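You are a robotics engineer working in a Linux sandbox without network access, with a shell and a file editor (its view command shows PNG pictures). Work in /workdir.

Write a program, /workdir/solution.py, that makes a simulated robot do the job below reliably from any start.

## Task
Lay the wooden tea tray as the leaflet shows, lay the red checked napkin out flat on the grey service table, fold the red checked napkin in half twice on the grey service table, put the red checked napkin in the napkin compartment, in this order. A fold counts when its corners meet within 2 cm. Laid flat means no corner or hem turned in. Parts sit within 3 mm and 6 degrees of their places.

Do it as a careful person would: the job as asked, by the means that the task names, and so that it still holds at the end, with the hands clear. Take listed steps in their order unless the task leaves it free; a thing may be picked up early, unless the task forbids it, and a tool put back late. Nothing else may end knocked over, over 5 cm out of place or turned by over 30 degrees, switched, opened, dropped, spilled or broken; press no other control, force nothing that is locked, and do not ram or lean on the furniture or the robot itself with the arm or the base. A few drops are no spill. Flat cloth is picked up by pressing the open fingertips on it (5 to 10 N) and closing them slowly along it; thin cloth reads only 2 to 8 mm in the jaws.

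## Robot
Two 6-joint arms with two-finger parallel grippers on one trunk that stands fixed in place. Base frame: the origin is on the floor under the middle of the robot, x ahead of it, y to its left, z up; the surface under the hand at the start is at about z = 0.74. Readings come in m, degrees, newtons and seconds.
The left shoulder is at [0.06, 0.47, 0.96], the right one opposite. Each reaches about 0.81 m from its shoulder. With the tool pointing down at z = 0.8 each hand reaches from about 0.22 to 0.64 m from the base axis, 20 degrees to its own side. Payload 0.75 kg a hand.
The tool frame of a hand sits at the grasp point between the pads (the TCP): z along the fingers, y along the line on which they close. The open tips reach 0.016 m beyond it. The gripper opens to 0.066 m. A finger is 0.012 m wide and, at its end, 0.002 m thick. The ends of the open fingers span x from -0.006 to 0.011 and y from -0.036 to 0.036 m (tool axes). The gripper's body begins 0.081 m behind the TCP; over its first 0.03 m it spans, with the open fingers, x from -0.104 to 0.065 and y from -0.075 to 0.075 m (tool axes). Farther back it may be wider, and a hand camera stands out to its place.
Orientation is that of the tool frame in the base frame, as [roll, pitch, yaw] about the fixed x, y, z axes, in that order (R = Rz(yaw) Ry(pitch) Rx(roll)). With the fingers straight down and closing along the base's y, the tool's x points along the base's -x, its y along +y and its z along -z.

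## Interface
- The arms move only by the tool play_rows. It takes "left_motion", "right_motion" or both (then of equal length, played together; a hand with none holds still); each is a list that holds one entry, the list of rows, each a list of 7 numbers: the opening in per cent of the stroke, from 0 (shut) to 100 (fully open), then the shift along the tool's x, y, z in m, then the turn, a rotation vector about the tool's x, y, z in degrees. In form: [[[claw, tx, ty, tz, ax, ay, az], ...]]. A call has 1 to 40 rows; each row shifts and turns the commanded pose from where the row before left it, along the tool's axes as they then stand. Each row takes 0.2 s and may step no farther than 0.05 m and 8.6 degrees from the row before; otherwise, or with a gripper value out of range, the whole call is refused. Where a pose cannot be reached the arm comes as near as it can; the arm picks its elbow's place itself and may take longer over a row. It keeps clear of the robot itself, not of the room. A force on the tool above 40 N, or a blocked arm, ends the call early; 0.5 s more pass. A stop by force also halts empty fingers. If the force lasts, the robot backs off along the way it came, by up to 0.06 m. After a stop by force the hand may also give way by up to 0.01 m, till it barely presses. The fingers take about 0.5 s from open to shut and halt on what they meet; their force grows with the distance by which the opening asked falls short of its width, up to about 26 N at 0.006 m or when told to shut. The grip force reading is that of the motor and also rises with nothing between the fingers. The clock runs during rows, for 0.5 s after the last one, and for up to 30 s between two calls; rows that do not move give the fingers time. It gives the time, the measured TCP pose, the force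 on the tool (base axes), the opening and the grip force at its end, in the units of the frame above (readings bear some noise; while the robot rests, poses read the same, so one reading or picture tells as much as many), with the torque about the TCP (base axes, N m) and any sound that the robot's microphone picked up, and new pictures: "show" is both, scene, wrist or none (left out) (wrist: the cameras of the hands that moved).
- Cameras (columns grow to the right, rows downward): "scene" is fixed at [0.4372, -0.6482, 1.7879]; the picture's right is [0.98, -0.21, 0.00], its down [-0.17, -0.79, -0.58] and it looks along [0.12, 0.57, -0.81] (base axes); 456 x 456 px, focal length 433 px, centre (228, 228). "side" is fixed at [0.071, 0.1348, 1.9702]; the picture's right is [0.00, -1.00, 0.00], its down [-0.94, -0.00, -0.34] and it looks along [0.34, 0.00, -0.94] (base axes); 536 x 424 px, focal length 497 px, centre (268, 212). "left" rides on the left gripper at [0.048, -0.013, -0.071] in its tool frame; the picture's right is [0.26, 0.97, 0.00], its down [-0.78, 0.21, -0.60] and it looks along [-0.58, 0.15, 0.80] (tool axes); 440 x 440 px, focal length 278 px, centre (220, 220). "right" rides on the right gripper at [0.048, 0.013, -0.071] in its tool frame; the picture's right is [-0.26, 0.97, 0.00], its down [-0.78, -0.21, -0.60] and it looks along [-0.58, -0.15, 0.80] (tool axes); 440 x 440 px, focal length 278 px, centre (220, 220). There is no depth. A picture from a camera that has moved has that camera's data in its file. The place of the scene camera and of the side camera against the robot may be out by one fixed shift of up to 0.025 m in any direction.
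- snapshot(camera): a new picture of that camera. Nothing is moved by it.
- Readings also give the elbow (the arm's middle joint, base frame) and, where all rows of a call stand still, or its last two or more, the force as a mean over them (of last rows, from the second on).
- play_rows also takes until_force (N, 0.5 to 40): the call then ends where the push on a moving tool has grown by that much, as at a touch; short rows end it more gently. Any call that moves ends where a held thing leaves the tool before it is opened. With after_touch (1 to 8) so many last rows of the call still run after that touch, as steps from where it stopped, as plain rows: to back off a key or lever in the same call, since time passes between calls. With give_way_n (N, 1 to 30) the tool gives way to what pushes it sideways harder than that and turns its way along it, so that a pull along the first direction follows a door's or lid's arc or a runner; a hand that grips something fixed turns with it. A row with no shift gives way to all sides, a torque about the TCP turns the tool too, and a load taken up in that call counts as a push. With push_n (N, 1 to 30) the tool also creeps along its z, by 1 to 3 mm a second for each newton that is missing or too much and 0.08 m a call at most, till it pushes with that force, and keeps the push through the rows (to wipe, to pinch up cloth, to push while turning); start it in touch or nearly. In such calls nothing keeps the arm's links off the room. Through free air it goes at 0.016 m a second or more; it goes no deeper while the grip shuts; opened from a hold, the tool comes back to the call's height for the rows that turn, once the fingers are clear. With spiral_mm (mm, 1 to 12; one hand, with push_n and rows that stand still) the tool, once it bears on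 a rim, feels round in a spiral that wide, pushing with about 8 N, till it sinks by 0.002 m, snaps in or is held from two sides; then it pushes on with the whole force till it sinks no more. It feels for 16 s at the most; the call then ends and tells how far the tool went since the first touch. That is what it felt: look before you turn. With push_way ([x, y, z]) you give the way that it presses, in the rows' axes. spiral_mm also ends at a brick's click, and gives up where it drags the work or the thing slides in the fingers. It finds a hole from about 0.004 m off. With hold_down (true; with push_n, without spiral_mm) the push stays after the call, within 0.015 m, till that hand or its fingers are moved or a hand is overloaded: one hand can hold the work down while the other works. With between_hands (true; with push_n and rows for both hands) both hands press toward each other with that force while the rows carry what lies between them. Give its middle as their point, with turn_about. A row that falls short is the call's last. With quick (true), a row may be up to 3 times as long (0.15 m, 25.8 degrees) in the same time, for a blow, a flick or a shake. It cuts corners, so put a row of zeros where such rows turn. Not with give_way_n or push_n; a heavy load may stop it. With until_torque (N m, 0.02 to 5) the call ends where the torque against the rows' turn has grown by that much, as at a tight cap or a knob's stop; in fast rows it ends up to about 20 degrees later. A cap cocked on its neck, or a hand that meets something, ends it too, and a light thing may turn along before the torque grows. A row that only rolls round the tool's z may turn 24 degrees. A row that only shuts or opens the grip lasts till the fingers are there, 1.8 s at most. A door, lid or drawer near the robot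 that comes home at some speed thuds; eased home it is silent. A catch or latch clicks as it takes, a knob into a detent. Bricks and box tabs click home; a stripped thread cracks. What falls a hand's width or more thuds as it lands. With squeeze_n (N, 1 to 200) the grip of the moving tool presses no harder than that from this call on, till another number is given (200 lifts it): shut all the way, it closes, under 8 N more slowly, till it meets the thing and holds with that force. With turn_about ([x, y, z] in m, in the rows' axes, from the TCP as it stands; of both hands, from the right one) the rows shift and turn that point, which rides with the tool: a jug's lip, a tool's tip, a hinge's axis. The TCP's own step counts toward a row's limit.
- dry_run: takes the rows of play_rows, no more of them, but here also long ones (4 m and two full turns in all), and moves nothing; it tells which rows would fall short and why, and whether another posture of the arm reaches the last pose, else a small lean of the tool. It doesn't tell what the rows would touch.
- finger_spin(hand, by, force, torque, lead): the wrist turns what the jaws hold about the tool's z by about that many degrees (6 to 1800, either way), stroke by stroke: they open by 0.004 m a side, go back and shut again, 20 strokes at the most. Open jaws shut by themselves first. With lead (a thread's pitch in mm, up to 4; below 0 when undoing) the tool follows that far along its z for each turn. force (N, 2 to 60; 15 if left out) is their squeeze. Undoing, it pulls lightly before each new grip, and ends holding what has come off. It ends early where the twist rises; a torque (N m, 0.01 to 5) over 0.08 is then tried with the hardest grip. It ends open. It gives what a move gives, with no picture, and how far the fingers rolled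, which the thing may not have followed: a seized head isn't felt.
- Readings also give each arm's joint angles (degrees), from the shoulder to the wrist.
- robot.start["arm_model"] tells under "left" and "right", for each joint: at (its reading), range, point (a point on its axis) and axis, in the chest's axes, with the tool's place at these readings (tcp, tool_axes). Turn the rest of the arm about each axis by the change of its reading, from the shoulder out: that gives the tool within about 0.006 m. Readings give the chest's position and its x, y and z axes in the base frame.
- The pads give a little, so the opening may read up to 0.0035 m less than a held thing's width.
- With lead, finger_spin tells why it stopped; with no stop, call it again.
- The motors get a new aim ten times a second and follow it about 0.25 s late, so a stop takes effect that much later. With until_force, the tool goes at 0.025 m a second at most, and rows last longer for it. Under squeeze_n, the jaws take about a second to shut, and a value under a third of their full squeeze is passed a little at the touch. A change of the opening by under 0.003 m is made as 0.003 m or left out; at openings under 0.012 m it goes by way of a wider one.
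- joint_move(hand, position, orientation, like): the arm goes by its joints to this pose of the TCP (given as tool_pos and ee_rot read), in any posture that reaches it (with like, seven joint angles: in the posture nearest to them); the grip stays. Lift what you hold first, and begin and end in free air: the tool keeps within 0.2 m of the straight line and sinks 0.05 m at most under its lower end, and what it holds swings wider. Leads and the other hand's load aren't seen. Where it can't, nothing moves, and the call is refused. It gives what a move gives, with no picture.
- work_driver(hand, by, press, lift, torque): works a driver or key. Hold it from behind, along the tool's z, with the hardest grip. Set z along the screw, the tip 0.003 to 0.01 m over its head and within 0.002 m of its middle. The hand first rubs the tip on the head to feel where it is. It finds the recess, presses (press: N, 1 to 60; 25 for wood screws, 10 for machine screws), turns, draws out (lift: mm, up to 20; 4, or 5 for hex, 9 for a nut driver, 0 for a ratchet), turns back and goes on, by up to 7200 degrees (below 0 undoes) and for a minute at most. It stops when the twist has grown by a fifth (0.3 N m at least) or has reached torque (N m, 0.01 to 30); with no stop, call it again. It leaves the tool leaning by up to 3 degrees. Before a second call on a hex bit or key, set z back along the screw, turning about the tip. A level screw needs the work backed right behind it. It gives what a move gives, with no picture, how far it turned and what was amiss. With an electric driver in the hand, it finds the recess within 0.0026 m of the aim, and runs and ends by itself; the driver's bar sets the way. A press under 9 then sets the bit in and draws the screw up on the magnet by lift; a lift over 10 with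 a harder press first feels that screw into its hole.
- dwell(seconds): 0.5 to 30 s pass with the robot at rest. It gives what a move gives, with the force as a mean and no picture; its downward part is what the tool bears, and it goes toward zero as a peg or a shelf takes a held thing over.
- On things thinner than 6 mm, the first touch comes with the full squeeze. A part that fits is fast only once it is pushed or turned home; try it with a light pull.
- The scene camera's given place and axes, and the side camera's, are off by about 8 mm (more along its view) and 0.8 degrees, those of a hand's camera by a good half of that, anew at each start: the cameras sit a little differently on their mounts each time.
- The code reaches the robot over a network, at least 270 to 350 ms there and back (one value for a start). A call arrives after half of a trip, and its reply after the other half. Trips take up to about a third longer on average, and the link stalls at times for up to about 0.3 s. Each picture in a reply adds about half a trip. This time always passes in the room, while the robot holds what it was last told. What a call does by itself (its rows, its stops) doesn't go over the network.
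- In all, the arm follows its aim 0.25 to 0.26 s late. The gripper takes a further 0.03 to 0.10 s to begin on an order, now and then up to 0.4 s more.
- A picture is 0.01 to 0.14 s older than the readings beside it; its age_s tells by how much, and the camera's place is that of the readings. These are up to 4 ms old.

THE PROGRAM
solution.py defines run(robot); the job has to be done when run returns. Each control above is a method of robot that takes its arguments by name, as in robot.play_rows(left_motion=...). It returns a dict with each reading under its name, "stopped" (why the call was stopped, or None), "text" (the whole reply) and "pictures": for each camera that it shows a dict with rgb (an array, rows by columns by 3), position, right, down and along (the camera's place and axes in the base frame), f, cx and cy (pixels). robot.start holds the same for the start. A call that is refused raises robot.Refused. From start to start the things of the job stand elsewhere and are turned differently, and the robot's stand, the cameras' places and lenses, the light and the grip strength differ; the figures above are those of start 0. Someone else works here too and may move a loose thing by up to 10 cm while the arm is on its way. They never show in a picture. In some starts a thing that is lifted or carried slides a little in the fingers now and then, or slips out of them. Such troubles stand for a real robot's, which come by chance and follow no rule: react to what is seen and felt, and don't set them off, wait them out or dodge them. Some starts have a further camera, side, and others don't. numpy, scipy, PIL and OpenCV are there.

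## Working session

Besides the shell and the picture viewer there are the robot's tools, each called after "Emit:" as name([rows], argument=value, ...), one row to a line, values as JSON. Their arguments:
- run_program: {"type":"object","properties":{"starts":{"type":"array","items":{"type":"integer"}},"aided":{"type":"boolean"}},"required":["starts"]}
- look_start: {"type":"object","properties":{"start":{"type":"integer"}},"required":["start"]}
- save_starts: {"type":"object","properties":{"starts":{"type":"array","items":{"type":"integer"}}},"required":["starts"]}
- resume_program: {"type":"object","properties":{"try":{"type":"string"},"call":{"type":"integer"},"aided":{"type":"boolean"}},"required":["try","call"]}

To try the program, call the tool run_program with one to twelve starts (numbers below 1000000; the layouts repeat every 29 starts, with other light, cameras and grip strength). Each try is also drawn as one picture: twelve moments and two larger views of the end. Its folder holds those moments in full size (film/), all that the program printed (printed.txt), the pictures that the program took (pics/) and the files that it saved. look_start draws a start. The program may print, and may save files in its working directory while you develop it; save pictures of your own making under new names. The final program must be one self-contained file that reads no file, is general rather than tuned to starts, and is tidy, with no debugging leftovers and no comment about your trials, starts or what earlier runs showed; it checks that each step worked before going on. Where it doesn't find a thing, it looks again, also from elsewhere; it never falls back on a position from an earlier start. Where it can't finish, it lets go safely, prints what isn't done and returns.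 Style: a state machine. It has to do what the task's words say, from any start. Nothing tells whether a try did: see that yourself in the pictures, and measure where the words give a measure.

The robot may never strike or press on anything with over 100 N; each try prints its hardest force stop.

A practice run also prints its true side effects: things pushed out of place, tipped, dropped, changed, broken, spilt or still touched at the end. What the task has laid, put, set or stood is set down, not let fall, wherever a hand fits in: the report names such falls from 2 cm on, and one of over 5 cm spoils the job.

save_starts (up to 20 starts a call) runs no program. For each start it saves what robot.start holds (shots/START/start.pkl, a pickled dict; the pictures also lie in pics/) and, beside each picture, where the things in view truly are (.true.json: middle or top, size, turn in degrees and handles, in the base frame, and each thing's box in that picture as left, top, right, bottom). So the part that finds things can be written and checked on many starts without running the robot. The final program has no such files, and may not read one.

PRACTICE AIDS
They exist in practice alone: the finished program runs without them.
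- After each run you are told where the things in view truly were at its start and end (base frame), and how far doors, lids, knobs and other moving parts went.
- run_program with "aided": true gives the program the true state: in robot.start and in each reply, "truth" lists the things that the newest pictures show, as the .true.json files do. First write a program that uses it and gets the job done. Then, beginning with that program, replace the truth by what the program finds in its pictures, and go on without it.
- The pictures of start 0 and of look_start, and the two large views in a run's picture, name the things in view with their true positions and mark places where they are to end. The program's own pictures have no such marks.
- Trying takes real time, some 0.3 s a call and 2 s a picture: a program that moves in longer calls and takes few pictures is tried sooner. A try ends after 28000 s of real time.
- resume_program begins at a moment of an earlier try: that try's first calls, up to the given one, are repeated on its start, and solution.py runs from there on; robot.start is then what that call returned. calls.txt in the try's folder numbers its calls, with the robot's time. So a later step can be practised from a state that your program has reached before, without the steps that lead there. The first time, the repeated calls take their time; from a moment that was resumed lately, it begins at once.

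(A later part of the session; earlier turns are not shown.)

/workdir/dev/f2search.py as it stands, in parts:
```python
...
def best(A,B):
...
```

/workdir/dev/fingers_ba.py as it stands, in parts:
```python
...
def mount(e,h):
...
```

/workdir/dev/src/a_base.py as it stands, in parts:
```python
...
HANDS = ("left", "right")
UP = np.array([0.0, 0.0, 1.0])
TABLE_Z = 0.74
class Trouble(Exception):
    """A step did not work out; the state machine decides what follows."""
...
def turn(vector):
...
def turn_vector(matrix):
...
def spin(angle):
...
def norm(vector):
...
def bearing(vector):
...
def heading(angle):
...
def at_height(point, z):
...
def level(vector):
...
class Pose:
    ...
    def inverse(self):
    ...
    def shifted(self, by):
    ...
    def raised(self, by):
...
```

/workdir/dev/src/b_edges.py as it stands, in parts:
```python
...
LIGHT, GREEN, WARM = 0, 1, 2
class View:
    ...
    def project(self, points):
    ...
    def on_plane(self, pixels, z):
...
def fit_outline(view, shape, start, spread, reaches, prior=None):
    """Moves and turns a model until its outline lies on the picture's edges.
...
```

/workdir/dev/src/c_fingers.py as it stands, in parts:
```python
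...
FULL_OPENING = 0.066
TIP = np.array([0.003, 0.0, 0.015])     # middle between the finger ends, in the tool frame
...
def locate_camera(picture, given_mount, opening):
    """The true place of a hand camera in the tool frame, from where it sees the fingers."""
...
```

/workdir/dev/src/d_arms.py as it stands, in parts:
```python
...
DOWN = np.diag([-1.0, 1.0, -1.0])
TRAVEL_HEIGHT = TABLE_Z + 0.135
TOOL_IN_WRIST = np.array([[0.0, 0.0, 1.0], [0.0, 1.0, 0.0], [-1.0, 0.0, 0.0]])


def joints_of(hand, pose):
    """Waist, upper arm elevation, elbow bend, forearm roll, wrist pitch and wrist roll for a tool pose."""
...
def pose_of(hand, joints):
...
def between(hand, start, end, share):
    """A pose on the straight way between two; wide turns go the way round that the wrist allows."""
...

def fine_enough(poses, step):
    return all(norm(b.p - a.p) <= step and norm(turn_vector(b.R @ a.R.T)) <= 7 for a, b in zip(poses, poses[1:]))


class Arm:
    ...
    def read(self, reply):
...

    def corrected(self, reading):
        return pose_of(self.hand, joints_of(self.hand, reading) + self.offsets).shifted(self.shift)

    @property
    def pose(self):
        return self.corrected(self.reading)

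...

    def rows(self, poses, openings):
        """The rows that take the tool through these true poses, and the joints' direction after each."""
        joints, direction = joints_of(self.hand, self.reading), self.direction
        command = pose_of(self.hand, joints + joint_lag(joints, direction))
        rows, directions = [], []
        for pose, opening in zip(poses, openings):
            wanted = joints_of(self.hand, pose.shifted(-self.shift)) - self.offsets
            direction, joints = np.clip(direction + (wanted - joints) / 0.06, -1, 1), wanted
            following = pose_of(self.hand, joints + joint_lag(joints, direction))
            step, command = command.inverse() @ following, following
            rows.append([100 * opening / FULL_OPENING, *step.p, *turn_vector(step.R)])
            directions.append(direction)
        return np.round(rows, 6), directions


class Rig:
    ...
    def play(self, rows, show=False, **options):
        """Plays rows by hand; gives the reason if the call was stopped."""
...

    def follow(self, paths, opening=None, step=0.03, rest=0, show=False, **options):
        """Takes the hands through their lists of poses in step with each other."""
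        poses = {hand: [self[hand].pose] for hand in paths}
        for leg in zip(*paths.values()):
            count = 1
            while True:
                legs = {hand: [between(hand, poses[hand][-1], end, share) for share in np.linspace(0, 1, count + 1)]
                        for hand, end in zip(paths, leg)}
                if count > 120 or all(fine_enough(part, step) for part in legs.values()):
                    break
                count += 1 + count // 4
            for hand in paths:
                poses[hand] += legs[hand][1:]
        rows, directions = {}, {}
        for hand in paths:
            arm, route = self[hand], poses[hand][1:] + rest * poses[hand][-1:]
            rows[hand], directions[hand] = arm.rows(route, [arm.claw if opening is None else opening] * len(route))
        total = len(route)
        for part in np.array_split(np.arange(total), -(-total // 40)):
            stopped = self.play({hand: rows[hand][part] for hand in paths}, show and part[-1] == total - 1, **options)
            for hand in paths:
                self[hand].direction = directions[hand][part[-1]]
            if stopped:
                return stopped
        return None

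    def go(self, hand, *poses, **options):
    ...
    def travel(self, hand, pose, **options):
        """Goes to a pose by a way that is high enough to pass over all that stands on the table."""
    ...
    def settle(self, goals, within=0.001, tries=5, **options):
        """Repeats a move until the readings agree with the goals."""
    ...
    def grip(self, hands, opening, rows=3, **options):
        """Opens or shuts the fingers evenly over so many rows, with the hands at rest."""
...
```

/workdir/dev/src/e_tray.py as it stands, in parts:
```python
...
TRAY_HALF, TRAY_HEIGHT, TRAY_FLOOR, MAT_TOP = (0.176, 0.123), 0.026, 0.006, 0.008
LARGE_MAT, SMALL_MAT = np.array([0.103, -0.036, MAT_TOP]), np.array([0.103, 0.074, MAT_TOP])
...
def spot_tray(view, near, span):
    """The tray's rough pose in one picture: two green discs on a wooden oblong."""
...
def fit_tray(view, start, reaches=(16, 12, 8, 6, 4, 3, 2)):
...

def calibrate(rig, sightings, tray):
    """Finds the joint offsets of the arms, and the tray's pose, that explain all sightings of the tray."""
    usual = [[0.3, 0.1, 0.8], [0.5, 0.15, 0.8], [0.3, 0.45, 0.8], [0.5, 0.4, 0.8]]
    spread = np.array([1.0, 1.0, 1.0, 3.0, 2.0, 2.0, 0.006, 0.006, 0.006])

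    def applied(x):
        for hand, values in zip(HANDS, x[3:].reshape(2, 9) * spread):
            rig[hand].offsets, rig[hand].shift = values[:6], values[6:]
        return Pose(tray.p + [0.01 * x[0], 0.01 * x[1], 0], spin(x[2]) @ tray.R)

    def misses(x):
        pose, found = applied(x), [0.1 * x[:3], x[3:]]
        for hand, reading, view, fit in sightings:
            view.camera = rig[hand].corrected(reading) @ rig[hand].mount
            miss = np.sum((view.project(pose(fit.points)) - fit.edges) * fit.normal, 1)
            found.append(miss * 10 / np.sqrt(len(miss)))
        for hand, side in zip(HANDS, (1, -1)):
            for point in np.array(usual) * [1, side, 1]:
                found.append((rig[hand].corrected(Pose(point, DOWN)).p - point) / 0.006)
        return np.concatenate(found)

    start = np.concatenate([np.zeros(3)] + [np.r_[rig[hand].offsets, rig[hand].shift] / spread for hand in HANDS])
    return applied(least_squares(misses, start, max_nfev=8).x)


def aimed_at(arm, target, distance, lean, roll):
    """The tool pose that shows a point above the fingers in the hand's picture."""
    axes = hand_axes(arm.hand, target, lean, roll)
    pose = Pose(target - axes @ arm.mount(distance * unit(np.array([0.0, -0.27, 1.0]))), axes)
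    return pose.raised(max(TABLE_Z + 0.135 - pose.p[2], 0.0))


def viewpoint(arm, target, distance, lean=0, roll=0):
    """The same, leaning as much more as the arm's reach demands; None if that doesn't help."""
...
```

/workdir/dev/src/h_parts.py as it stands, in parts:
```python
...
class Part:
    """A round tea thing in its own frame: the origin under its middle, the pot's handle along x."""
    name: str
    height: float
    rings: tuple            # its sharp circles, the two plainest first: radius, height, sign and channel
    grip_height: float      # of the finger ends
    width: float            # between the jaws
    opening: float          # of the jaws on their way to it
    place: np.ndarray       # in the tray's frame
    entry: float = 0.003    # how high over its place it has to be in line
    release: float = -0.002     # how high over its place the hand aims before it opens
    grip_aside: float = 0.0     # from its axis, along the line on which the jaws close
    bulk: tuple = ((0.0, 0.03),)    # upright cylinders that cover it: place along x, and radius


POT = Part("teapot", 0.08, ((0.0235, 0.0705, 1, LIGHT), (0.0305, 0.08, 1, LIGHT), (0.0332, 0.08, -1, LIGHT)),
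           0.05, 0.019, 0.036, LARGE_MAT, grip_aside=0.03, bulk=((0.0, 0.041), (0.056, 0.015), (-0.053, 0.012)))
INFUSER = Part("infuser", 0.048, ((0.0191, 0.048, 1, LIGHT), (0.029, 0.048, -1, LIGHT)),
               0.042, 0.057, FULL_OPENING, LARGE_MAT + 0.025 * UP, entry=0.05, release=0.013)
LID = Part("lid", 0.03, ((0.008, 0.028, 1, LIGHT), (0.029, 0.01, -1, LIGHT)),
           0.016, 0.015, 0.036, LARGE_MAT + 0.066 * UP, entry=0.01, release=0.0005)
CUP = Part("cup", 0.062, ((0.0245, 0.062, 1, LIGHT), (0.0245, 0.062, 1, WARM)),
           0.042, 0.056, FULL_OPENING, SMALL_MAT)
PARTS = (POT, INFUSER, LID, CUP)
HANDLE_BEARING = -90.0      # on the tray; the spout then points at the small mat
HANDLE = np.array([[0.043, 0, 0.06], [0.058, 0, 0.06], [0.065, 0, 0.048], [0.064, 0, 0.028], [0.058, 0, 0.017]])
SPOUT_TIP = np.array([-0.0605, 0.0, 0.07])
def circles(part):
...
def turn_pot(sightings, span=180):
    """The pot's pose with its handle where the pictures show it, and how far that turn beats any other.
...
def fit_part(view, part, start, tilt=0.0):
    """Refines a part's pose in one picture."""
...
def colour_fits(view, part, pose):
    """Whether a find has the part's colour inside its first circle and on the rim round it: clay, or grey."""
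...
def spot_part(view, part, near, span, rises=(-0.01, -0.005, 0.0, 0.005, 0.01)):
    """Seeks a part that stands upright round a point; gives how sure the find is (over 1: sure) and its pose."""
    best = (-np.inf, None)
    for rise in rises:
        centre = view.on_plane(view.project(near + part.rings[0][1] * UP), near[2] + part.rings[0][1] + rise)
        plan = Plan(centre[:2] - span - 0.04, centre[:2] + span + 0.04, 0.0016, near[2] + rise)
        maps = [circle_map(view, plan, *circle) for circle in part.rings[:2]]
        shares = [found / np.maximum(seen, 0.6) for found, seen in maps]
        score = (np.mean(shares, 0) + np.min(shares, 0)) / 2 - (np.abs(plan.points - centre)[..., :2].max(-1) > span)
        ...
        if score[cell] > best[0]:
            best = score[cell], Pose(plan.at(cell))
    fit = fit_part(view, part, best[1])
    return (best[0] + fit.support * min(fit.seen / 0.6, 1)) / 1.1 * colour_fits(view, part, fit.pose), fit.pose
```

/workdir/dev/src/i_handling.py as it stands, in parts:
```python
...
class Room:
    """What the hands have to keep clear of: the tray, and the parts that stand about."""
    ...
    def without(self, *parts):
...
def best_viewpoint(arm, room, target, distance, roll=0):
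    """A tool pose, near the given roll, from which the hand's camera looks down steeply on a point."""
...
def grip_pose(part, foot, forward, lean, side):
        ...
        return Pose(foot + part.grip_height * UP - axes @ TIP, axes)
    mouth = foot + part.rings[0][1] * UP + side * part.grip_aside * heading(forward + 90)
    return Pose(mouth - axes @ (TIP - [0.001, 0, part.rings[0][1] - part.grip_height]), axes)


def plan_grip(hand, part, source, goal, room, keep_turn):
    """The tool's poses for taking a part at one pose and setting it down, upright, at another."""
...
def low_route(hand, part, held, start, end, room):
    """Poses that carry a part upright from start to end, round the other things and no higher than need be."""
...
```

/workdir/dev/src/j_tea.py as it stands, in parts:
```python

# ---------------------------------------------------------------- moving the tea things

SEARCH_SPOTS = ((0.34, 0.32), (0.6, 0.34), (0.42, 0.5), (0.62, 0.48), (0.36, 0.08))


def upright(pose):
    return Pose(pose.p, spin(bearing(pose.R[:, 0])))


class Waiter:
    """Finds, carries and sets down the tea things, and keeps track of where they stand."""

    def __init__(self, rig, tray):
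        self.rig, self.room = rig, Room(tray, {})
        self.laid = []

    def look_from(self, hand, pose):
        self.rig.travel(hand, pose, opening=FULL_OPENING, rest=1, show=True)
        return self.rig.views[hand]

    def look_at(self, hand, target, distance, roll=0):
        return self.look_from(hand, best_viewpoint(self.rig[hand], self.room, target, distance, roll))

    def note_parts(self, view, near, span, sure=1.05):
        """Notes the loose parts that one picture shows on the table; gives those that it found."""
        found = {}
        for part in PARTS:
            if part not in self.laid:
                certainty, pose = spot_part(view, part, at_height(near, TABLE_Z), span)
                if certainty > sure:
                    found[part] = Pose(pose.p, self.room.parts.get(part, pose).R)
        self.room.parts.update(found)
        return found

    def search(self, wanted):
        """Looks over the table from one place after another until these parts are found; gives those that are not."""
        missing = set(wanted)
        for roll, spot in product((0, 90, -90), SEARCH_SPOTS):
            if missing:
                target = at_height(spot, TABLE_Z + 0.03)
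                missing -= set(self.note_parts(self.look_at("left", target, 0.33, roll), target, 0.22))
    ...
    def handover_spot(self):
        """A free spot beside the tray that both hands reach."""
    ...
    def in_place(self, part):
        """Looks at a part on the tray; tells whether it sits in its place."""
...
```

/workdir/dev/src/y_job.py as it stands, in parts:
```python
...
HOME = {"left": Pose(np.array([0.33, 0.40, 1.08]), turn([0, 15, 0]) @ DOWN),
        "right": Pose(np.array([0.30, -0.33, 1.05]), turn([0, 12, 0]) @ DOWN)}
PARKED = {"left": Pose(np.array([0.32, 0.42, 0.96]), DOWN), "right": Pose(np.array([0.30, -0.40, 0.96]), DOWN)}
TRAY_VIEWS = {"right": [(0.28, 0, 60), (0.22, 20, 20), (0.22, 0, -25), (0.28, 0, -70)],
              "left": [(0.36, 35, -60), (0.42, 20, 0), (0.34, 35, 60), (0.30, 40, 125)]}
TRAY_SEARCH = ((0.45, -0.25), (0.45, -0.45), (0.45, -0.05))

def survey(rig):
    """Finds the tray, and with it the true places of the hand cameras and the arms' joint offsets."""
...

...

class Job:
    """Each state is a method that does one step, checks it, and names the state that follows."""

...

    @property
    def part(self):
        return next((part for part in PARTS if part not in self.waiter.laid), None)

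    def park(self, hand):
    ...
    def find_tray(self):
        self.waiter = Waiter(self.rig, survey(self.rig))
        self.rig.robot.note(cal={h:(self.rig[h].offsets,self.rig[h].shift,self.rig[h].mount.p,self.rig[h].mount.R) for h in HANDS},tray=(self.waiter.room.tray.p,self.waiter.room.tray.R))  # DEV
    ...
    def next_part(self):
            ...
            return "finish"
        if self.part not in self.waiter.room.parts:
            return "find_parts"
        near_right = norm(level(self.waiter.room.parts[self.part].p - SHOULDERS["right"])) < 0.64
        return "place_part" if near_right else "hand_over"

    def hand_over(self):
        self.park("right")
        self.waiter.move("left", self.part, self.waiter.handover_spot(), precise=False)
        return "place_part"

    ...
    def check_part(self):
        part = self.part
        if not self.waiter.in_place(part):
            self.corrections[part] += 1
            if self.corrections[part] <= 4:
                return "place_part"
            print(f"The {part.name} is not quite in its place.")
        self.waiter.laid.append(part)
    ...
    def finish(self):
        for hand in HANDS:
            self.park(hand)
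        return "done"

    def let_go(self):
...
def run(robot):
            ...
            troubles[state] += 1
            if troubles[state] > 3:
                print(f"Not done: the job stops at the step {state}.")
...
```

View /workdir/view/a.png

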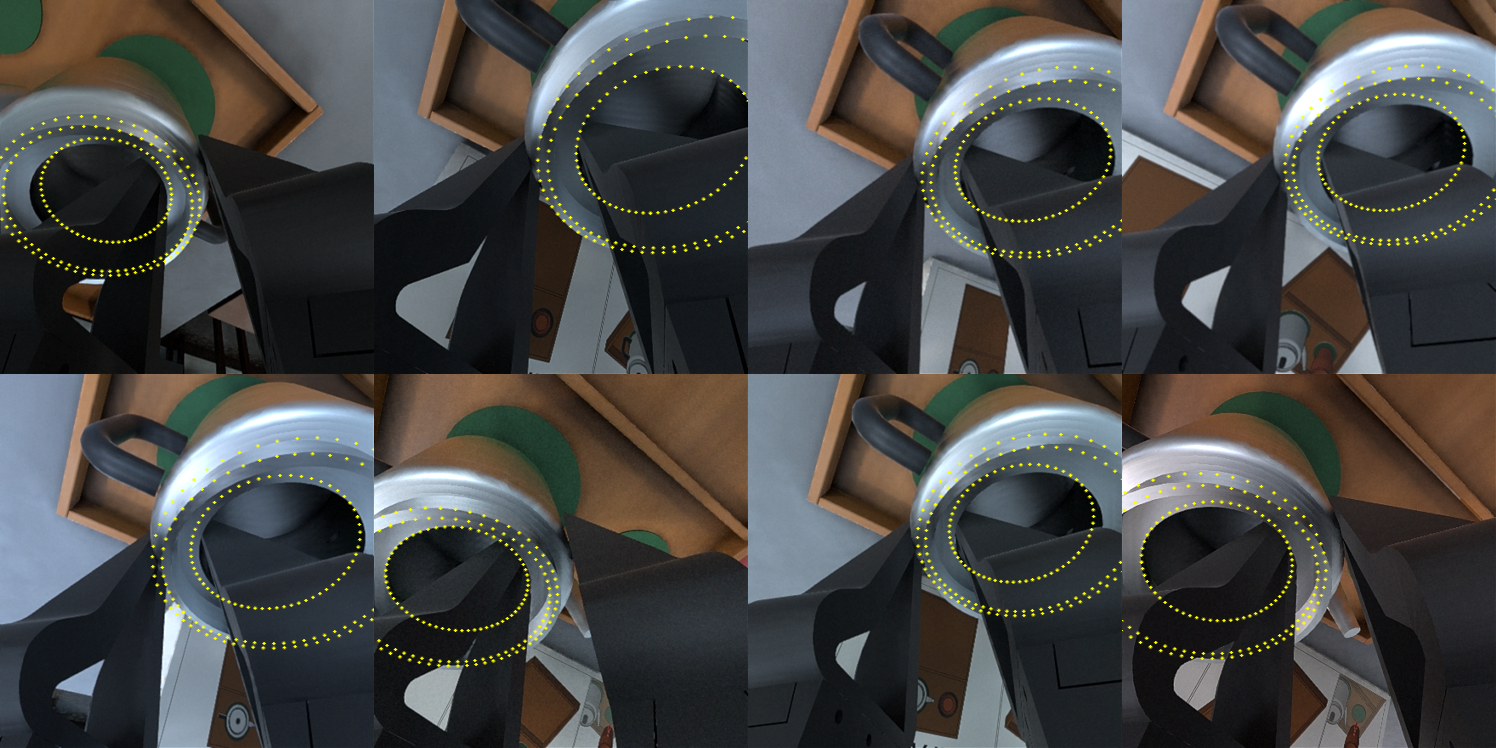

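```bash
cd /workdir/dev; cp -r src old/src_020; python3 - <<'E'
def sub(p,*pairs):
    s=open('src/'+p).read()
    for a,b in zip(pairs[::2],pairs[1::2]):
        assert s.count(a)==1,(p,a,s.count(a)); s=s.replace(a,b)
    open('src/'+p,'w').write(s)
def cut(p,a,b,new):
    s=open('src/'+p).read(); i=s.index(a); j=s.index(b,i) if b else len(s); open('src/'+p,'w').write(s[:i]+new+s[j:])

cut('d_arms.py','    def follow(','    def go(','''    def plan_rows(self, paths, opening, step, rest, pace):
        poses = {hand: [self[hand].pose] for hand in paths}
        for leg in zip(*paths.values()):
            count = 1
            while True:
                legs = {hand: [between(hand, poses[hand][-1], end, share) for share in np.linspace(0, 1, count + 1)]
                        for hand, end in zip(paths, leg)}
                if count > 120 or all(fine_enough(part, pace * step, pace * 7) for part in legs.values()):
                    break
                count += 1 + count // 4
            for hand in paths:
                poses[hand] += legs[hand][1:]
        return {hand: self[hand].rows(route[1:] + rest * route[-1:], self[hand].claw if opening is None else opening)
                for hand, route in poses.items()}

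    def follow(self, paths, opening=None, step=0.03, rest=0, show=False, **options):
        """Takes the hands through their lists of poses in step with each other."""
        for pace in (1.0, 0.75, 0.5):
            plans = self.plan_rows(paths, opening, step, rest, pace)
            steps = np.concatenate([rows for rows, _ in plans.values()])[:, 1:].reshape(-1, 2, 3)
            if np.all(np.linalg.norm(steps, axis=2) < ROW_LIMITS):
                break
        total = len(steps) // len(paths)
        for part in np.array_split(np.arange(total), -(-total // 40)):
            stopped = self.play({hand: plans[hand][0][part] for hand in paths}, show and part[-1] == total - 1, **options)
            for hand in paths:
                self[hand].direction = plans[hand][1][part[-1]]
            if stopped:
                return stopped
        return None

''')
sub('d_arms.py','''def fine_enough(poses, step):
    return all(norm(b.p - a.p) <= step and norm(turn_vector(b.R @ a.R.T)) <= 7 for a, b in zip(poses, poses[1:]))''',
'''def fine_enough(poses, step, angle):
    return all(norm(b.p - a.p) <= step and norm(turn_vector(b.R @ a.R.T)) <= angle for a, b in zip(poses, poses[1:]))''',
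'def rows(self, poses, openings):','def rows(self, poses, opening):','for pose, opening in zip(poses, openings):','for pose in poses:',
'TRAVEL_HEIGHT = TABLE_Z + 0.135\n','TRAVEL_HEIGHT = TABLE_Z + 0.135\nROW_LIMITS = (0.0495, 8.5)\n')

cut('e_tray.py','def calibrate(','def aimed_at','''class Survey:
    """Sightings of things at rest, and the calibration of the arms that explains them all. Mark 0 is the tray."""

    def __init__(self, rig):
        self.rig, self.marks, self.sightings = rig, [], []

    def new_mark(self, pose):
        self.marks.append(upright(Pose(at_height(pose.p, TABLE_Z), pose.R)))
        return len(self.marks) - 1

    def note(self, hand, view, fit, mark):
        self.sightings.append((hand, joints_of(hand, self.rig[hand].reading), view, fit, mark))

    def calibrate(self):
        """Finds the joint offsets of the arms and the places of the marks; gives the tray's pose."""
        rig, spread = self.rig, np.array([1.0, 1.0, 1.0, 3.0, 2.0, 2.0, 0.006, 0.006, 0.006])
        usual = np.array([[0.3, 0.1, 0.8], [0.5, 0.15, 0.8], [0.3, 0.45, 0.8], [0.5, 0.4, 0.8]])
        usual = [(hand, point, joints_of(hand, Pose(point, DOWN)))
                 for hand, side in zip(HANDS, (1, -1)) for point in usual * [1, side, 1]]

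        def applied(x):
            for hand, values in zip(HANDS, x[:18].reshape(2, 9) * spread):
                rig[hand].offsets, rig[hand].shift = values[:6], values[6:]
            marks = [mark.shifted(level(0.01 * move)) for mark, move in zip(self.marks, x[19:].reshape(-1, 2))]
            return [Pose(marks[0].p, spin(x[18]) @ marks[0].R)] + marks[1:]

        def misses(x):
            marks, found = applied(x), [x[:18], 0.1 * x[18:]]
            for hand, joints, view, fit, mark in self.sightings:
                view.camera = rig[hand].pose_at(joints) @ rig[hand].mount
                miss = np.sum((view.project(marks[mark](fit.points)) - fit.edges) * fit.normal, 1)
                found.append(miss * (5 if mark else 10) / np.sqrt(len(miss)))
            return np.concatenate(found + [(rig[hand].pose_at(joints).p - point) / 0.006 for hand, point, joints in usual])

        known = [np.r_[rig[hand].offsets, rig[hand].shift] / spread for hand in HANDS]
        self.marks = applied(least_squares(misses, np.concatenate(known + [np.zeros(1 + 2 * len(self.marks))]), max_nfev=6).x)
        return self.marks[0]


''')
sub('d_arms.py','''    def corrected(self, reading):
        return pose_of(self.hand, joints_of(self.hand, reading) + self.offsets).shifted(self.shift)
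''','''    def pose_at(self, joints):
        return pose_of(self.hand, joints + self.offsets).shifted(self.shift)
''','return self.corrected(self.reading)','return self.pose_at(joints_of(self.hand, self.reading))')
open('src/a_base.py','a').write('''

def upright(pose):
    return Pose(pose.p, spin(bearing(pose.R[:, 0])))
''')

sub('h_parts.py','''    entry: float = 0.003    # how high over its place it has to be in line
    release: float = -0.002     # how high over its place the hand aims before it opens
''','''    entry: float = 0.003    # how high over its place it has to be in line
''','''LARGE_MAT + 0.025 * UP, entry=0.05, release=0.013)''','''LARGE_MAT + 0.025 * UP, entry=0.052)
FILLED_POT = replace(POT, name="filled teapot", rings=((0.0191, 0.073, 1, LIGHT),) + POT.rings[1:],
                     grip_height=0.052, width=0.02, opening=0.038, grip_aside=0.028)''',
'LARGE_MAT + 0.066 * UP, entry=0.01, release=0.0005)','LARGE_MAT + 0.066 * UP, entry=0.01)','0.05, 0.019, 0.036, LARGE_MAT','0.05, 0.015, 0.036, LARGE_MAT',
'0.042, 0.057, FULL_OPENING','0.041, 0.056, FULL_OPENING','0.016, 0.015, 0.036, LARGE','0.015, 0.0145, 0.036, LARGE','0.042, 0.056, FULL_OPENING, SMALL_MAT','0.038, 0.056, FULL_OPENING, SMALL_MAT',
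'PARTS = (POT, INFUSER, LID, CUP)\n','PARTS = (POT, INFUSER, LID, CUP)\nWALL_GRIP_TILT = 9.0        # how the jaws sit on the pot\'s shoulder and ledge\n',
'''    fit = fit_part(view, part, best[1])
    return (best[0] + fit.support * min(fit.seen / 0.6, 1)) / 1.1 * colour_fits(view, part, fit.pose), fit.pose''',
'''    fit = fit_part(view, part, best[1])
    return (best[0] + fit.support * min(fit.seen / 0.6, 1)) / 1.1 * colour_fits(view, part, fit.pose), fit''',
'(over 1: sure) and its pose."""','(over 1: sure) and its fit."""')
sub('i_handling.py','''    mouth = foot + part.rings[0][1] * UP + side''','''    axes = turn(side * WALL_GRIP_TILT * heading(forward)) @ axes
    mouth = foot + part.rings[0][1] * UP + side''')

open('src/j_tea.py','w').write('''

# ---------------------------------------------------------------- moving the tea things

SEARCH_SPOTS = ((0.34, 0.32), (0.6, 0.34), (0.42, 0.5), (0.62, 0.48), (0.36, 0.08))


class Waiter:
    """Finds, carries and sets down the tea things, and keeps track of where they stand."""

    def __init__(self, survey):
        self.rig, self.survey, self.room = survey.rig, survey, Room(survey.marks[0], {})
        self.laid, self.marks = [], {}

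    def look_from(self, hand, pose):
        self.rig.travel(hand, pose, opening=FULL_OPENING, rest=1, show=True)
        return self.rig.views[hand]

    def look_at(self, hand, target, distance, roll=0):
        return self.look_from(hand, best_viewpoint(self.rig[hand], self.room, target, distance, roll))

    def spot(self, hand, part, near, span, **options):
        """Seeks a part in the hand's latest picture; sure finds on the table also serve the calibration."""
        view = self.rig.views[hand]
        certainty, fit = spot_part(view, part, near, span, **options)
        if certainty > 1.3 and fit.pose.p[1] > self.room.tray.p[1] + TRAY_HALF[1] and span < 0.05:
            if part not in self.marks or norm(level(self.survey.marks[self.marks[part]].p - fit.pose.p)) > 0.012:
                self.marks[part] = self.survey.new_mark(fit.pose)
            self.survey.note(hand, view, fit, self.marks[part])
        return certainty, fit.pose

    def note_parts(self, hand, near, span):
        """Notes the loose parts that the hand's latest picture shows on the table; gives those that it found."""
        found = {}
        for part in PARTS:
            if part not in self.laid:
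                certainty, pose = self.spot(hand, part, at_height(near, TABLE_Z), span, rises=(-0.009, 0.0, 0.009))
                if certainty > 1.08 and all(norm(level(pose.p - self.place_of(other).p)) > 0.04 for other in self.laid):
                    found[part] = Pose(pose.p, self.room.parts.get(part, pose).R)
        self.room.parts.update(found)
        return found

    def search(self, wanted):
        """Looks over the table from one place after another until these parts are found; gives those that are not."""
        missing = set(wanted)
        for roll, spot in product((0, 90), SEARCH_SPOTS):
            if missing:
                self.look_at("left", at_height(spot, TABLE_Z + 0.03), 0.33, roll)
                missing -= set(self.note_parts("left", spot, 0.22))
        for part in missing:
            self.room.parts.pop(part, None)
        return missing

    def locate(self, hand, part):
        """Looks at a part from close above, the pot from as many sides as it takes to be sure of its handle."""
        sightings = []
        for roll in (0, 60, -60, 120):
            last = self.room.parts[part]
            view = self.look_at(hand, last([0, 0, part.height]), 0.21, roll)
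            if part in PARTS and norm(level(last.p - self.place_of(part).p)) > 0.02:
                self.note_parts(hand, last.p, 0.2)
            certainty, pose = self.spot(hand, part, self.room.parts[part].p, 0.03)
            if certainty > 1.0:
                sightings = [seen for seen in sightings if norm(seen[1].p - pose.p) < 0.006] + [(view, pose)]
                pose, lead = turn_pot(sightings) if part.grip_aside else (pose, np.inf)
                self.room.parts[part] = pose
                if lead > 5:
                    return pose
        raise Trouble(f"the {part.name} is not where it was")

    def reach_for(self, hand, part, goal, keep_turn):
        """Brings the open hand close over a part that still stands there; gives its pose and the grips for it."""
        for _ in range(3):
            source = self.locate(hand, part)
            beside = self.room.without(part, *([FILLED_POT] if part is LID else []), *([POT] if part is INFUSER else []))
            cost, take, put = plan_grip(hand, part, source, goal, beside, keep_turn)
            if cost > 25:
                raise Trouble(f"the {hand} hand can't take the {part.name} there")
            self.look_from(hand, Pose(source([0, 0, part.height]) - take.R @ (TIP + [0, 0, 0.04]), take.R))
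            certainty, pose = self.spot(hand, part, source.p, 0.007, rises=(-0.002, 0.002))
            print('   near',part.name,'%.2f'%certainty,np.round((pose.p-source.p)*1000,1),'cost %.1f'%cost)  # DEV
            if certainty > (0.7 if take.R[2, 2] > -0.9 else 1.0) and norm(pose.p - source.p) < 0.008:
                return Pose(pose.p, source.R), take.shifted(pose.p - source.p), put
        raise Trouble(f"the {part.name} doesn't stay where it is")

    def take(self, hand, part, source, take):
        """Grips a part and lifts it a little; gives its pose in the tool frame."""
        rig, arm = self.rig, self.rig[hand]
        above = source.p[2] + part.height + 0.008 - take(TIP)[2]
        rig.go(hand, take.raised(above + 0.012), take.raised(above + 0.004), opening=part.opening, step=0.015, rest=1)
        rig.settle({hand: take.raised(above)}, 0.0015, 2)
        stopped = rig.go(hand, take, step=0.008, rest=1)
        if not stopped:
            rig.settle({hand: take}, 0.0015, 1)
        print('   take',np.round((arm.pose(TIP)-take(TIP))*1000,1),stopped)  # DEV
        self.marks.pop(part, None)
        if stopped or norm(arm.pose(TIP) - take(TIP)) > 0.005:
            raise Trouble(f"the hand doesn't get down round the {part.name}")
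        rig.grip([hand], min(part.width + 0.005, part.opening), 2)
        rig.grip([hand], 0.0, 1)
        held = arm.pose.inverse() @ source
        held.p[1] = take.inverse()(source.p)[1]
        self.room.parts[part] = source
        self.carry(hand, part, held, [take.raised(0.008), take.raised(0.018)], 0.01)
        return self.in_hand(hand, part, held, 0.006)

    def carry(self, hand, part, held, route, step):
        """Follows a route with a part in the hand, and makes sure that it is still there."""
        arm = self.rig[hand]
        stopped = self.rig.go(hand, *route, step=step, rest=1, show=True)
        if stopped or abs(arm.opening - part.width) > 0.007:
            self.room.parts[part] = upright(Pose(at_height((arm.pose @ held).p, TABLE_Z), (arm.pose @ held).R))
            raise Trouble(f"the {part.name} is not in the hand ({stopped})")

    def in_hand(self, hand, part, held, span):
        """The held part's pose in the tool frame, as the latest picture shows it. A finger hides the pot's mouth."""
        view, tool = self.rig.views[hand], self.rig[hand].pose
        expected = tool @ held
        if part.grip_aside:
            print('   held w%.1f'%(self.rig[hand].opening*1000))  # DEV
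            return held
        start = Pose(spot_part(view, part, expected.p, span, (-0.004, 0.0))[1].pose.p, expected.R) if span else expected
        fit = fit_part(view, part, start, 2.0)
        pose = fit.pose if fit.support > 0.55 and norm(fit.pose.p - expected.p) < 0.012 else expected
        print('   held w%.1f'%(self.rig[hand].opening*1000),'%.2f %.2f'%(fit.support,fit.seen),np.round((fit.pose.p-expected.p)*1000,1),np.round(turn_vector(pose.R@expected.R.T),1))  # DEV
        return tool.inverse() @ pose

    def line_up(self, hand, part, put):
        """Brings a held part in line close over its place, coming down all the while."""
        arm = self.rig[hand]
        for height in (0.008, 0.005, 0.003, 0.002, 0.001, 0.0005, 0.0, 0.0):
            self.rig.go(hand, put.raised(part.entry + height), step=0.012, rest=1)
            print('   low',np.round((arm.pose(TIP)-put(TIP))*1000,1))  # DEV
            if height < 0.0025 and norm(level(arm.pose(TIP) - put(TIP))) < 0.0007:
                return

    def let_go(self, hand, part):
        arm = self.rig[hand]
        self.rig.grip([hand], min(part.width + 0.016, FULL_OPENING), 1)
        self.rig.go(hand, arm.pose.raised(part.height - part.grip_height + 0.02), step=0.012)

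    def move(self, hand, part, goal, precise):
        """Takes a part from where it stands to a goal; if precise, in line to a millimetre and turned as the goal."""
        rig, keep_turn = self.rig, precise and bool(part.grip_aside)
        rig.robot.tag=f'{hand} {part.name.split()[-1]} reach'  # DEV
        source, take, put = self.reach_for(hand, part, goal, keep_turn)
        goal = goal if keep_turn else Pose(goal.p, put.R @ take.R.T @ source.R)
        rig.robot.tag=f'{hand} {part.name.split()[-1]} take'  # DEV
        held = self.take(hand, part, source, take.raised(-0.01 if part is INFUSER and not precise else 0.0))
        rig.robot.tag=f'{hand} {part.name.split()[-1]} carry'  # DEV
        if norm(level(goal.p - source.p)) > 0.02:
            self.carry(hand, part, held, low_route(hand, part, held, rig[hand].pose, put, self.room.without(part)), 0.025)
            held = self.in_hand(hand, part, held, 0.004)
        rig.robot.tag=f'{hand} {part.name.split()[-1]} set'  # DEV
        put = goal @ held.inverse()
        rig.robot.note(held=(held.p,held.R),goal=(goal.p,goal.R))  # DEV
        if precise:
            self.line_up(hand, part, put)
        if precise and part is INFUSER:
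            rig.go(hand, put.raised(self.room.parts[POT].p[2] + POT.height + 0.004 - put(TIP)[2]), step=0.006, rest=1)
        elif not precise:
            rig.go(hand, put.raised(-0.002), step=0.006, rest=1)
        print('   set',np.round((rig[hand].pose(TIP)-put(TIP))*1000,1),rig[hand].force)  # DEV
        self.room.parts[part] = goal
        self.let_go(hand, part)

    def hand_over(self, part):
        """Sets a part where both hands reach it, and looks at it there."""
        middle = np.array([max(self.room.tray.p[0] - 0.08, 0.32), 0.01, TABLE_Z + 0.001])
        spots = [middle + [dx, dy, 0] for dx, dy in ((0, 0), (0.05, 0), (-0.03, 0.03), (0.04, 0.05))]
        spot = min(spots, key=lambda point: self.room.without(part).rise(point[None], np.array([0.09])))
        self.move("left", part, Pose(spot), precise=False)
        self.look_at("left", spot + part.height * UP, 0.17)
        self.spot("left", part, spot, 0.015)

    def place_of(self, part):
        """The infuser and the lid go where the pot stands."""
        pot = self.room.parts.get(FILLED_POT) or self.room.parts.get(POT)
        if part in (INFUSER, LID) and POT in self.laid:
            return pot.shifted(part.place - POT.place)
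        return self.room.tray @ Pose(part.place, spin(HANDLE_BEARING))

    def follow_tray(self, view):
        """Takes over the tray's pose from a picture if that plainly shows it elsewhere."""
        known = self.room.tray
        fit = fit_tray(view, known, (6, 4, 3, 2))
        if fit.support < 0.45:
            fit = fit_tray(view, spot_tray(view, known.p, 0.12))
        mats = np.array([LARGE_MAT, SMALL_MAT])
        print('  tray %.2f'%fit.support,np.round((fit.pose(mats)-known(mats))*1000,1).tolist())  # DEV
        if fit.support > 0.5 and np.abs(fit.pose(mats) - known(mats))[:, :2].max() > 0.0015:
            self.room.tray = upright(Pose(at_height(fit.pose.p, TABLE_Z), fit.pose.R))

    def miss_of(self, part):
        """Looks at a part on the tray; gives how far it is from its place, as a share of what is allowed."""
        self.rig.robot.tag=f'check {part.name.split()[-1]}'  # DEV
        view = self.look_at("right", self.place_of(part)([0, 0, part.height]), 0.14 if part is LID else 0.18)
        if part not in (INFUSER, LID):
            self.follow_tray(view)
        goal = self.place_of(part)
        if part is LID:
            fit = fit_outline(view, lambda _: circles(LID), goal, [0.003] * 3 + [4, 4, 0], (4, 3, 2, 2))
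            certainty = fit.support / 0.6
        else:
            certainty, fit = spot_part(view, part, goal.p, 0.02, (0.0,))
        top = part.rings[0][1] * UP
        foot = view.on_plane(view.project(fit.pose.p + top), (goal.p + top)[2]) - top
        pose = turn_pot([(view, Pose(foot, goal.R))], 30)[0] if part.grip_aside else Pose(foot, goal.R)
        rise, twist = fit.pose.p[2] - goal.p[2], turn_vector(pose.R @ goal.R.T)[2]
        print('  check',part.name,'%.2f'%certainty,np.round((foot-goal.p)[:2]*1000,1),'rise %.1f twist %.1f'%(rise*1000,twist),np.round(turn_vector(fit.pose.R@goal.R.T)[:2],1) if part is LID else '')  # DEV
        if certainty < 0.9:
            return np.inf
        self.room.parts[part] = pose
        if part is INFUSER:
            return abs(rise - 0.0008) / 0.0025
        if part is LID:
            return max(norm(foot - goal.p) / 0.004, abs(rise) / 0.0018)
        return max(norm(foot - goal.p) / 0.003, abs(twist) / 6)
''')

cut('y_job.py','def survey(rig):','class Job:','''def survey_tray(rig):
    """Finds the tray, and with it the true places of the hand cameras and the arms' joint offsets."""
    survey, mounts = Survey(rig), {hand: [] for hand in HANDS}

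    def sight(hand, near, span):
        arm = rig[hand]
        mounts[hand].append(locate_camera(rig.views[hand].picture, arm.given_mount, FULL_OPENING))
        arm.mount = max(mounts[hand], key=lambda found: found[1])[0]
        view = arm.view(rig.views[hand].picture)
        fit = fit_tray(view, spot_tray(view, near, span))
        if fit.support > 0.8 and fit.seen > 0.3:
            survey.note(hand, view, fit, 0 if survey.marks else survey.new_mark(fit.pose))
            survey.calibrate()

    rig.follow({hand: [HOME[hand]] for hand in HANDS}, opening=FULL_OPENING, step=0.04, rest=1, show=True)
    sight("right", at_height(TRAY_SEARCH[0], TABLE_Z), 0.25)
    for spot in TRAY_SEARCH:
        if not survey.marks:
            rig.travel("right", viewpoint(rig["right"], at_height(spot, TABLE_Z), 0.34), rest=1, show=True)
            sight("right", at_height(spot, TABLE_Z), 0.25)
    if not survey.marks:
        raise Trouble("the tray is not in sight")
    for hand, views in TRAY_VIEWS.items():
        for distance, lean, roll in views:
            pose = viewpoint(rig[hand], survey.marks[0]([0.05, 0, 0.01]), distance, lean, roll)
            if pose:
                rig.travel(hand, pose, rest=1, show=True)
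                sight(hand, survey.marks[0].p, 0.08)
        rig.go(hand, rig[hand].pose.raised(0.04), PARKED[hand], step=0.04)
    if min(sum(seen[0] == hand for seen in survey.sightings) for hand in HANDS) < 2:
        raise Trouble("too few clear pictures of the tray")
    return survey


''')
sub('y_job.py','return next((part for part in PARTS if part not in self.waiter.laid), None)','return next((part for part in (POT, INFUSER, FILLED_POT, LID, CUP) if part not in self.waiter.laid), None)',
'Waiter(self.rig, survey(self.rig))','Waiter(survey_tray(self.rig))',
'''        self.waiter.move("left", self.part, self.waiter.handover_spot(), precise=False)
''','''        self.waiter.hand_over(self.part)
''','''        if self.part not in self.waiter.room.parts:
''','''        if self.part is FILLED_POT:
            parts = self.waiter.room.parts
            parts[FILLED_POT] = parts.pop(POT, None) or parts[FILLED_POT]
            parts.pop(INFUSER, None)
            return "check_part"
        if self.part not in self.waiter.room.parts:
''','''        if not self.waiter.in_place(part):
            self.corrections[part] += 1
            if self.corrections[part] <= 4:
                return "place_part"
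''','''        miss = self.waiter.miss_of(part)
        if miss > (1.0 if part in (INFUSER, LID) else 0.5 + 0.05 * self.corrections[part]):
            self.corrections[part] += 1
            if self.corrections[part] <= 6:
                return "place_part"
''','''        return "place_part" if near_right''','''        return "place_part" if near_right''','troubles[state] > 3','troubles[state] > 5',
'''        for hand in HANDS:
            self.park(hand)
        return "done"''','''        for hand in HANDS:
            self.park(hand)
        tray=self.waiter.survey.calibrate(); self.rig.robot.note(cal2={h:(self.rig[h].offsets,self.rig[h].shift,self.rig[h].mount.p,self.rig[h].mount.R) for h in HANDS},tray2=(tray.p,tray.R)); print('recal',len(self.waiter.survey.sightings),len(self.waiter.survey.marks))  # DEV
        return "done"''')
E
cat mock2.py | cut -c1-250; cat mock.py | cut -c1-200
```

```text
"""Smoke test with stubbed vision: kinematics, planning and call limits only."""
import sys,types
src=open('/workdir/dev/mock.py').read().split("os.makedirs")[0]; exec(src)
from partdata import NAMES,tpose
import time
os.makedirs('/tmp/mock',exist_ok=True); os.chdir('/tmp/mock')
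for k in map(int,sys.argv[1:]):
    G={}; exec(compile(open('/workdir/solution.py').read(),'solution.py','exec'),G); m=Mock(k); T=truth(k); Pose=G['Pose']
    tr=T.get('wooden tea tray',{'centre':[.488,-.305]})['centre']; G['survey']=lambda rig:Pose(np.array([tr[0],tr[1],.74]))
    at={p:tpose(T[NAMES[p.name]],p.name) for p in G['PARTS']}; at={p:Pose(P.p,P.R) for p,P in at.items()}
    G['spot_part']=lambda v,p,near,span:(2,Pose(at[p].p)); G['turn_pot']=lambda s,span=0:(at[G['POT']],9)
    W=G['Waiter']; W.in_hand=lambda s,h,p,held,span:held; W.in_place=lambda s,p:True
    def carry(s,h,p,held,route,step):
        s.rig.go(h,*route,step=step,rest=1,show=True); z=max((P@held).p[2] for P in route)-.74
        if len(route)>2: print('ROUTE',h,p.name,len(route),'zmax %.3f'%z,'unreach',sum(not G['within_reach'](h,P) for P in route))
    W.carry=carry; lg=W.let_go
    def let_go(s,h,p): at[p]=s.room.parts[p]; lg(s,h,p)
    W.let_go=let_go; tk=W.take
    def take(s,h,p,src,t): print('GRIP',h,p.name,np.round(src.p[:2],2),'lean %.0f'%np.degrees(np.arccos(-t.R[2,2])),np.round(G['joints_of'](h,t))); return tk(s,h,p,src,t)
    W.take=take; t0=time.time(); G['run'](m); print('start',k,'calls',m.n,'time',m.s['time'],'cpu %.0f'%(time.time()-t0))
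    os.system(f'cp out.txt out{k}.txt')
"""Smoke test: perfect arms, start pictures only."""
import sys, runpy, os, copy
from common import *
from scipy.spatial.transform import Rotation as Rot
import lib as B
class Refused(Exception): pass
class Mock:
    Refused=Refused
    def __init__(s,k):
        k%=29; s.start=load(k); s.start["truth"]=list(truth(k).values()); s.s=dict(s.start); s.n=0
        s.dir={h:np.zeros(6) for h in('left','right')}
    def reply(s,cams):
        r={k:v for k,v in s.s.items() if k!='arm_model'}; r['pictures']={c:s.start['pictures'][c] for c in cams}; r['text']='time'; s.n+=1
        assert s.n<3000
        return r
    def play_rows(s,left_motion=None,right_motion=None,show='none',**kw):
        import json; json.dumps([left_motion,right_motion,kw]); moved=[]
        if left_motion and right_motion: assert len(left_motion[0])==len(right_motion[0])
        for h,m in(('left',left_motion),('right',right_motion)):
            if not m: continue
            moved.append(h); assert 1<=len(m[0])<=40,len(m[0])
            p=np.array(s.s[h+'_tool_pos']); R=Rot.from_euler('xyz',s.s[h+'_ee_rot'],degrees=True)
            j=B.joints_of(h,B.Pose(p,R.as_matrix())); c=B.pose_of(h,j+B.joint_lag(j,s.dir[h]))
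            for r in m[0]:
                assert 0<=r[0]<=100 and np.linalg.norm(r[1:4])<=0.05 and np.linalg.norm(r[4:])<=8.6,r
                c=c@B.Pose(np.array(r[1:4]),B.turn(r[4:])); cj=B.joints_of(h,c); k=cj
                for _ in range(3): lo,hi=cj-B.joint_lag(k,np.ones(6)),cj-B.joint_lag(k,-np.ones(6)); k=np.clip(j,lo,hi)
                j=k; s.dir[h]=1-2*(j-lo)/(hi-lo)
            P=B.pose_of(h,j); p,R=P.p,Rot.from_matrix(P.R)
            s.s[h+'_tool_pos']=list(p); s.s[h+'_ee_rot']=list(R.as_euler('xyz',degrees=True)); s.s[h+'_grip_width']=max(r[0]*0.00066,0.002)
        s.s['time']+=0.2*len(m[0] if m else left_motion[0])+0.8
        return s.reply({'none':[],'wrist':moved,'both':moved+['scene'],'scene':['scene']}[show])
    def snapshot(s,camera): return s.reply([camera])
    def dwell(s,seconds): return s.reply([])
    def joint_move(s,hand,position,orientation,like=None):
        s.s[hand+'_tool_pos']=list(position); s.s[hand+'_ee_rot']=list(orientation); return s.reply([])
os.makedirs('/tmp/mock',exist_ok=True); os.chdir('/tmp/mock')
m=Mock(int(sys.argv[1]) if len(sys.argv)>1 else 0); runpy.run_path('/workdir/solution.py')['run'](m); print('calls',m.n,'time',m.s['time'])
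```

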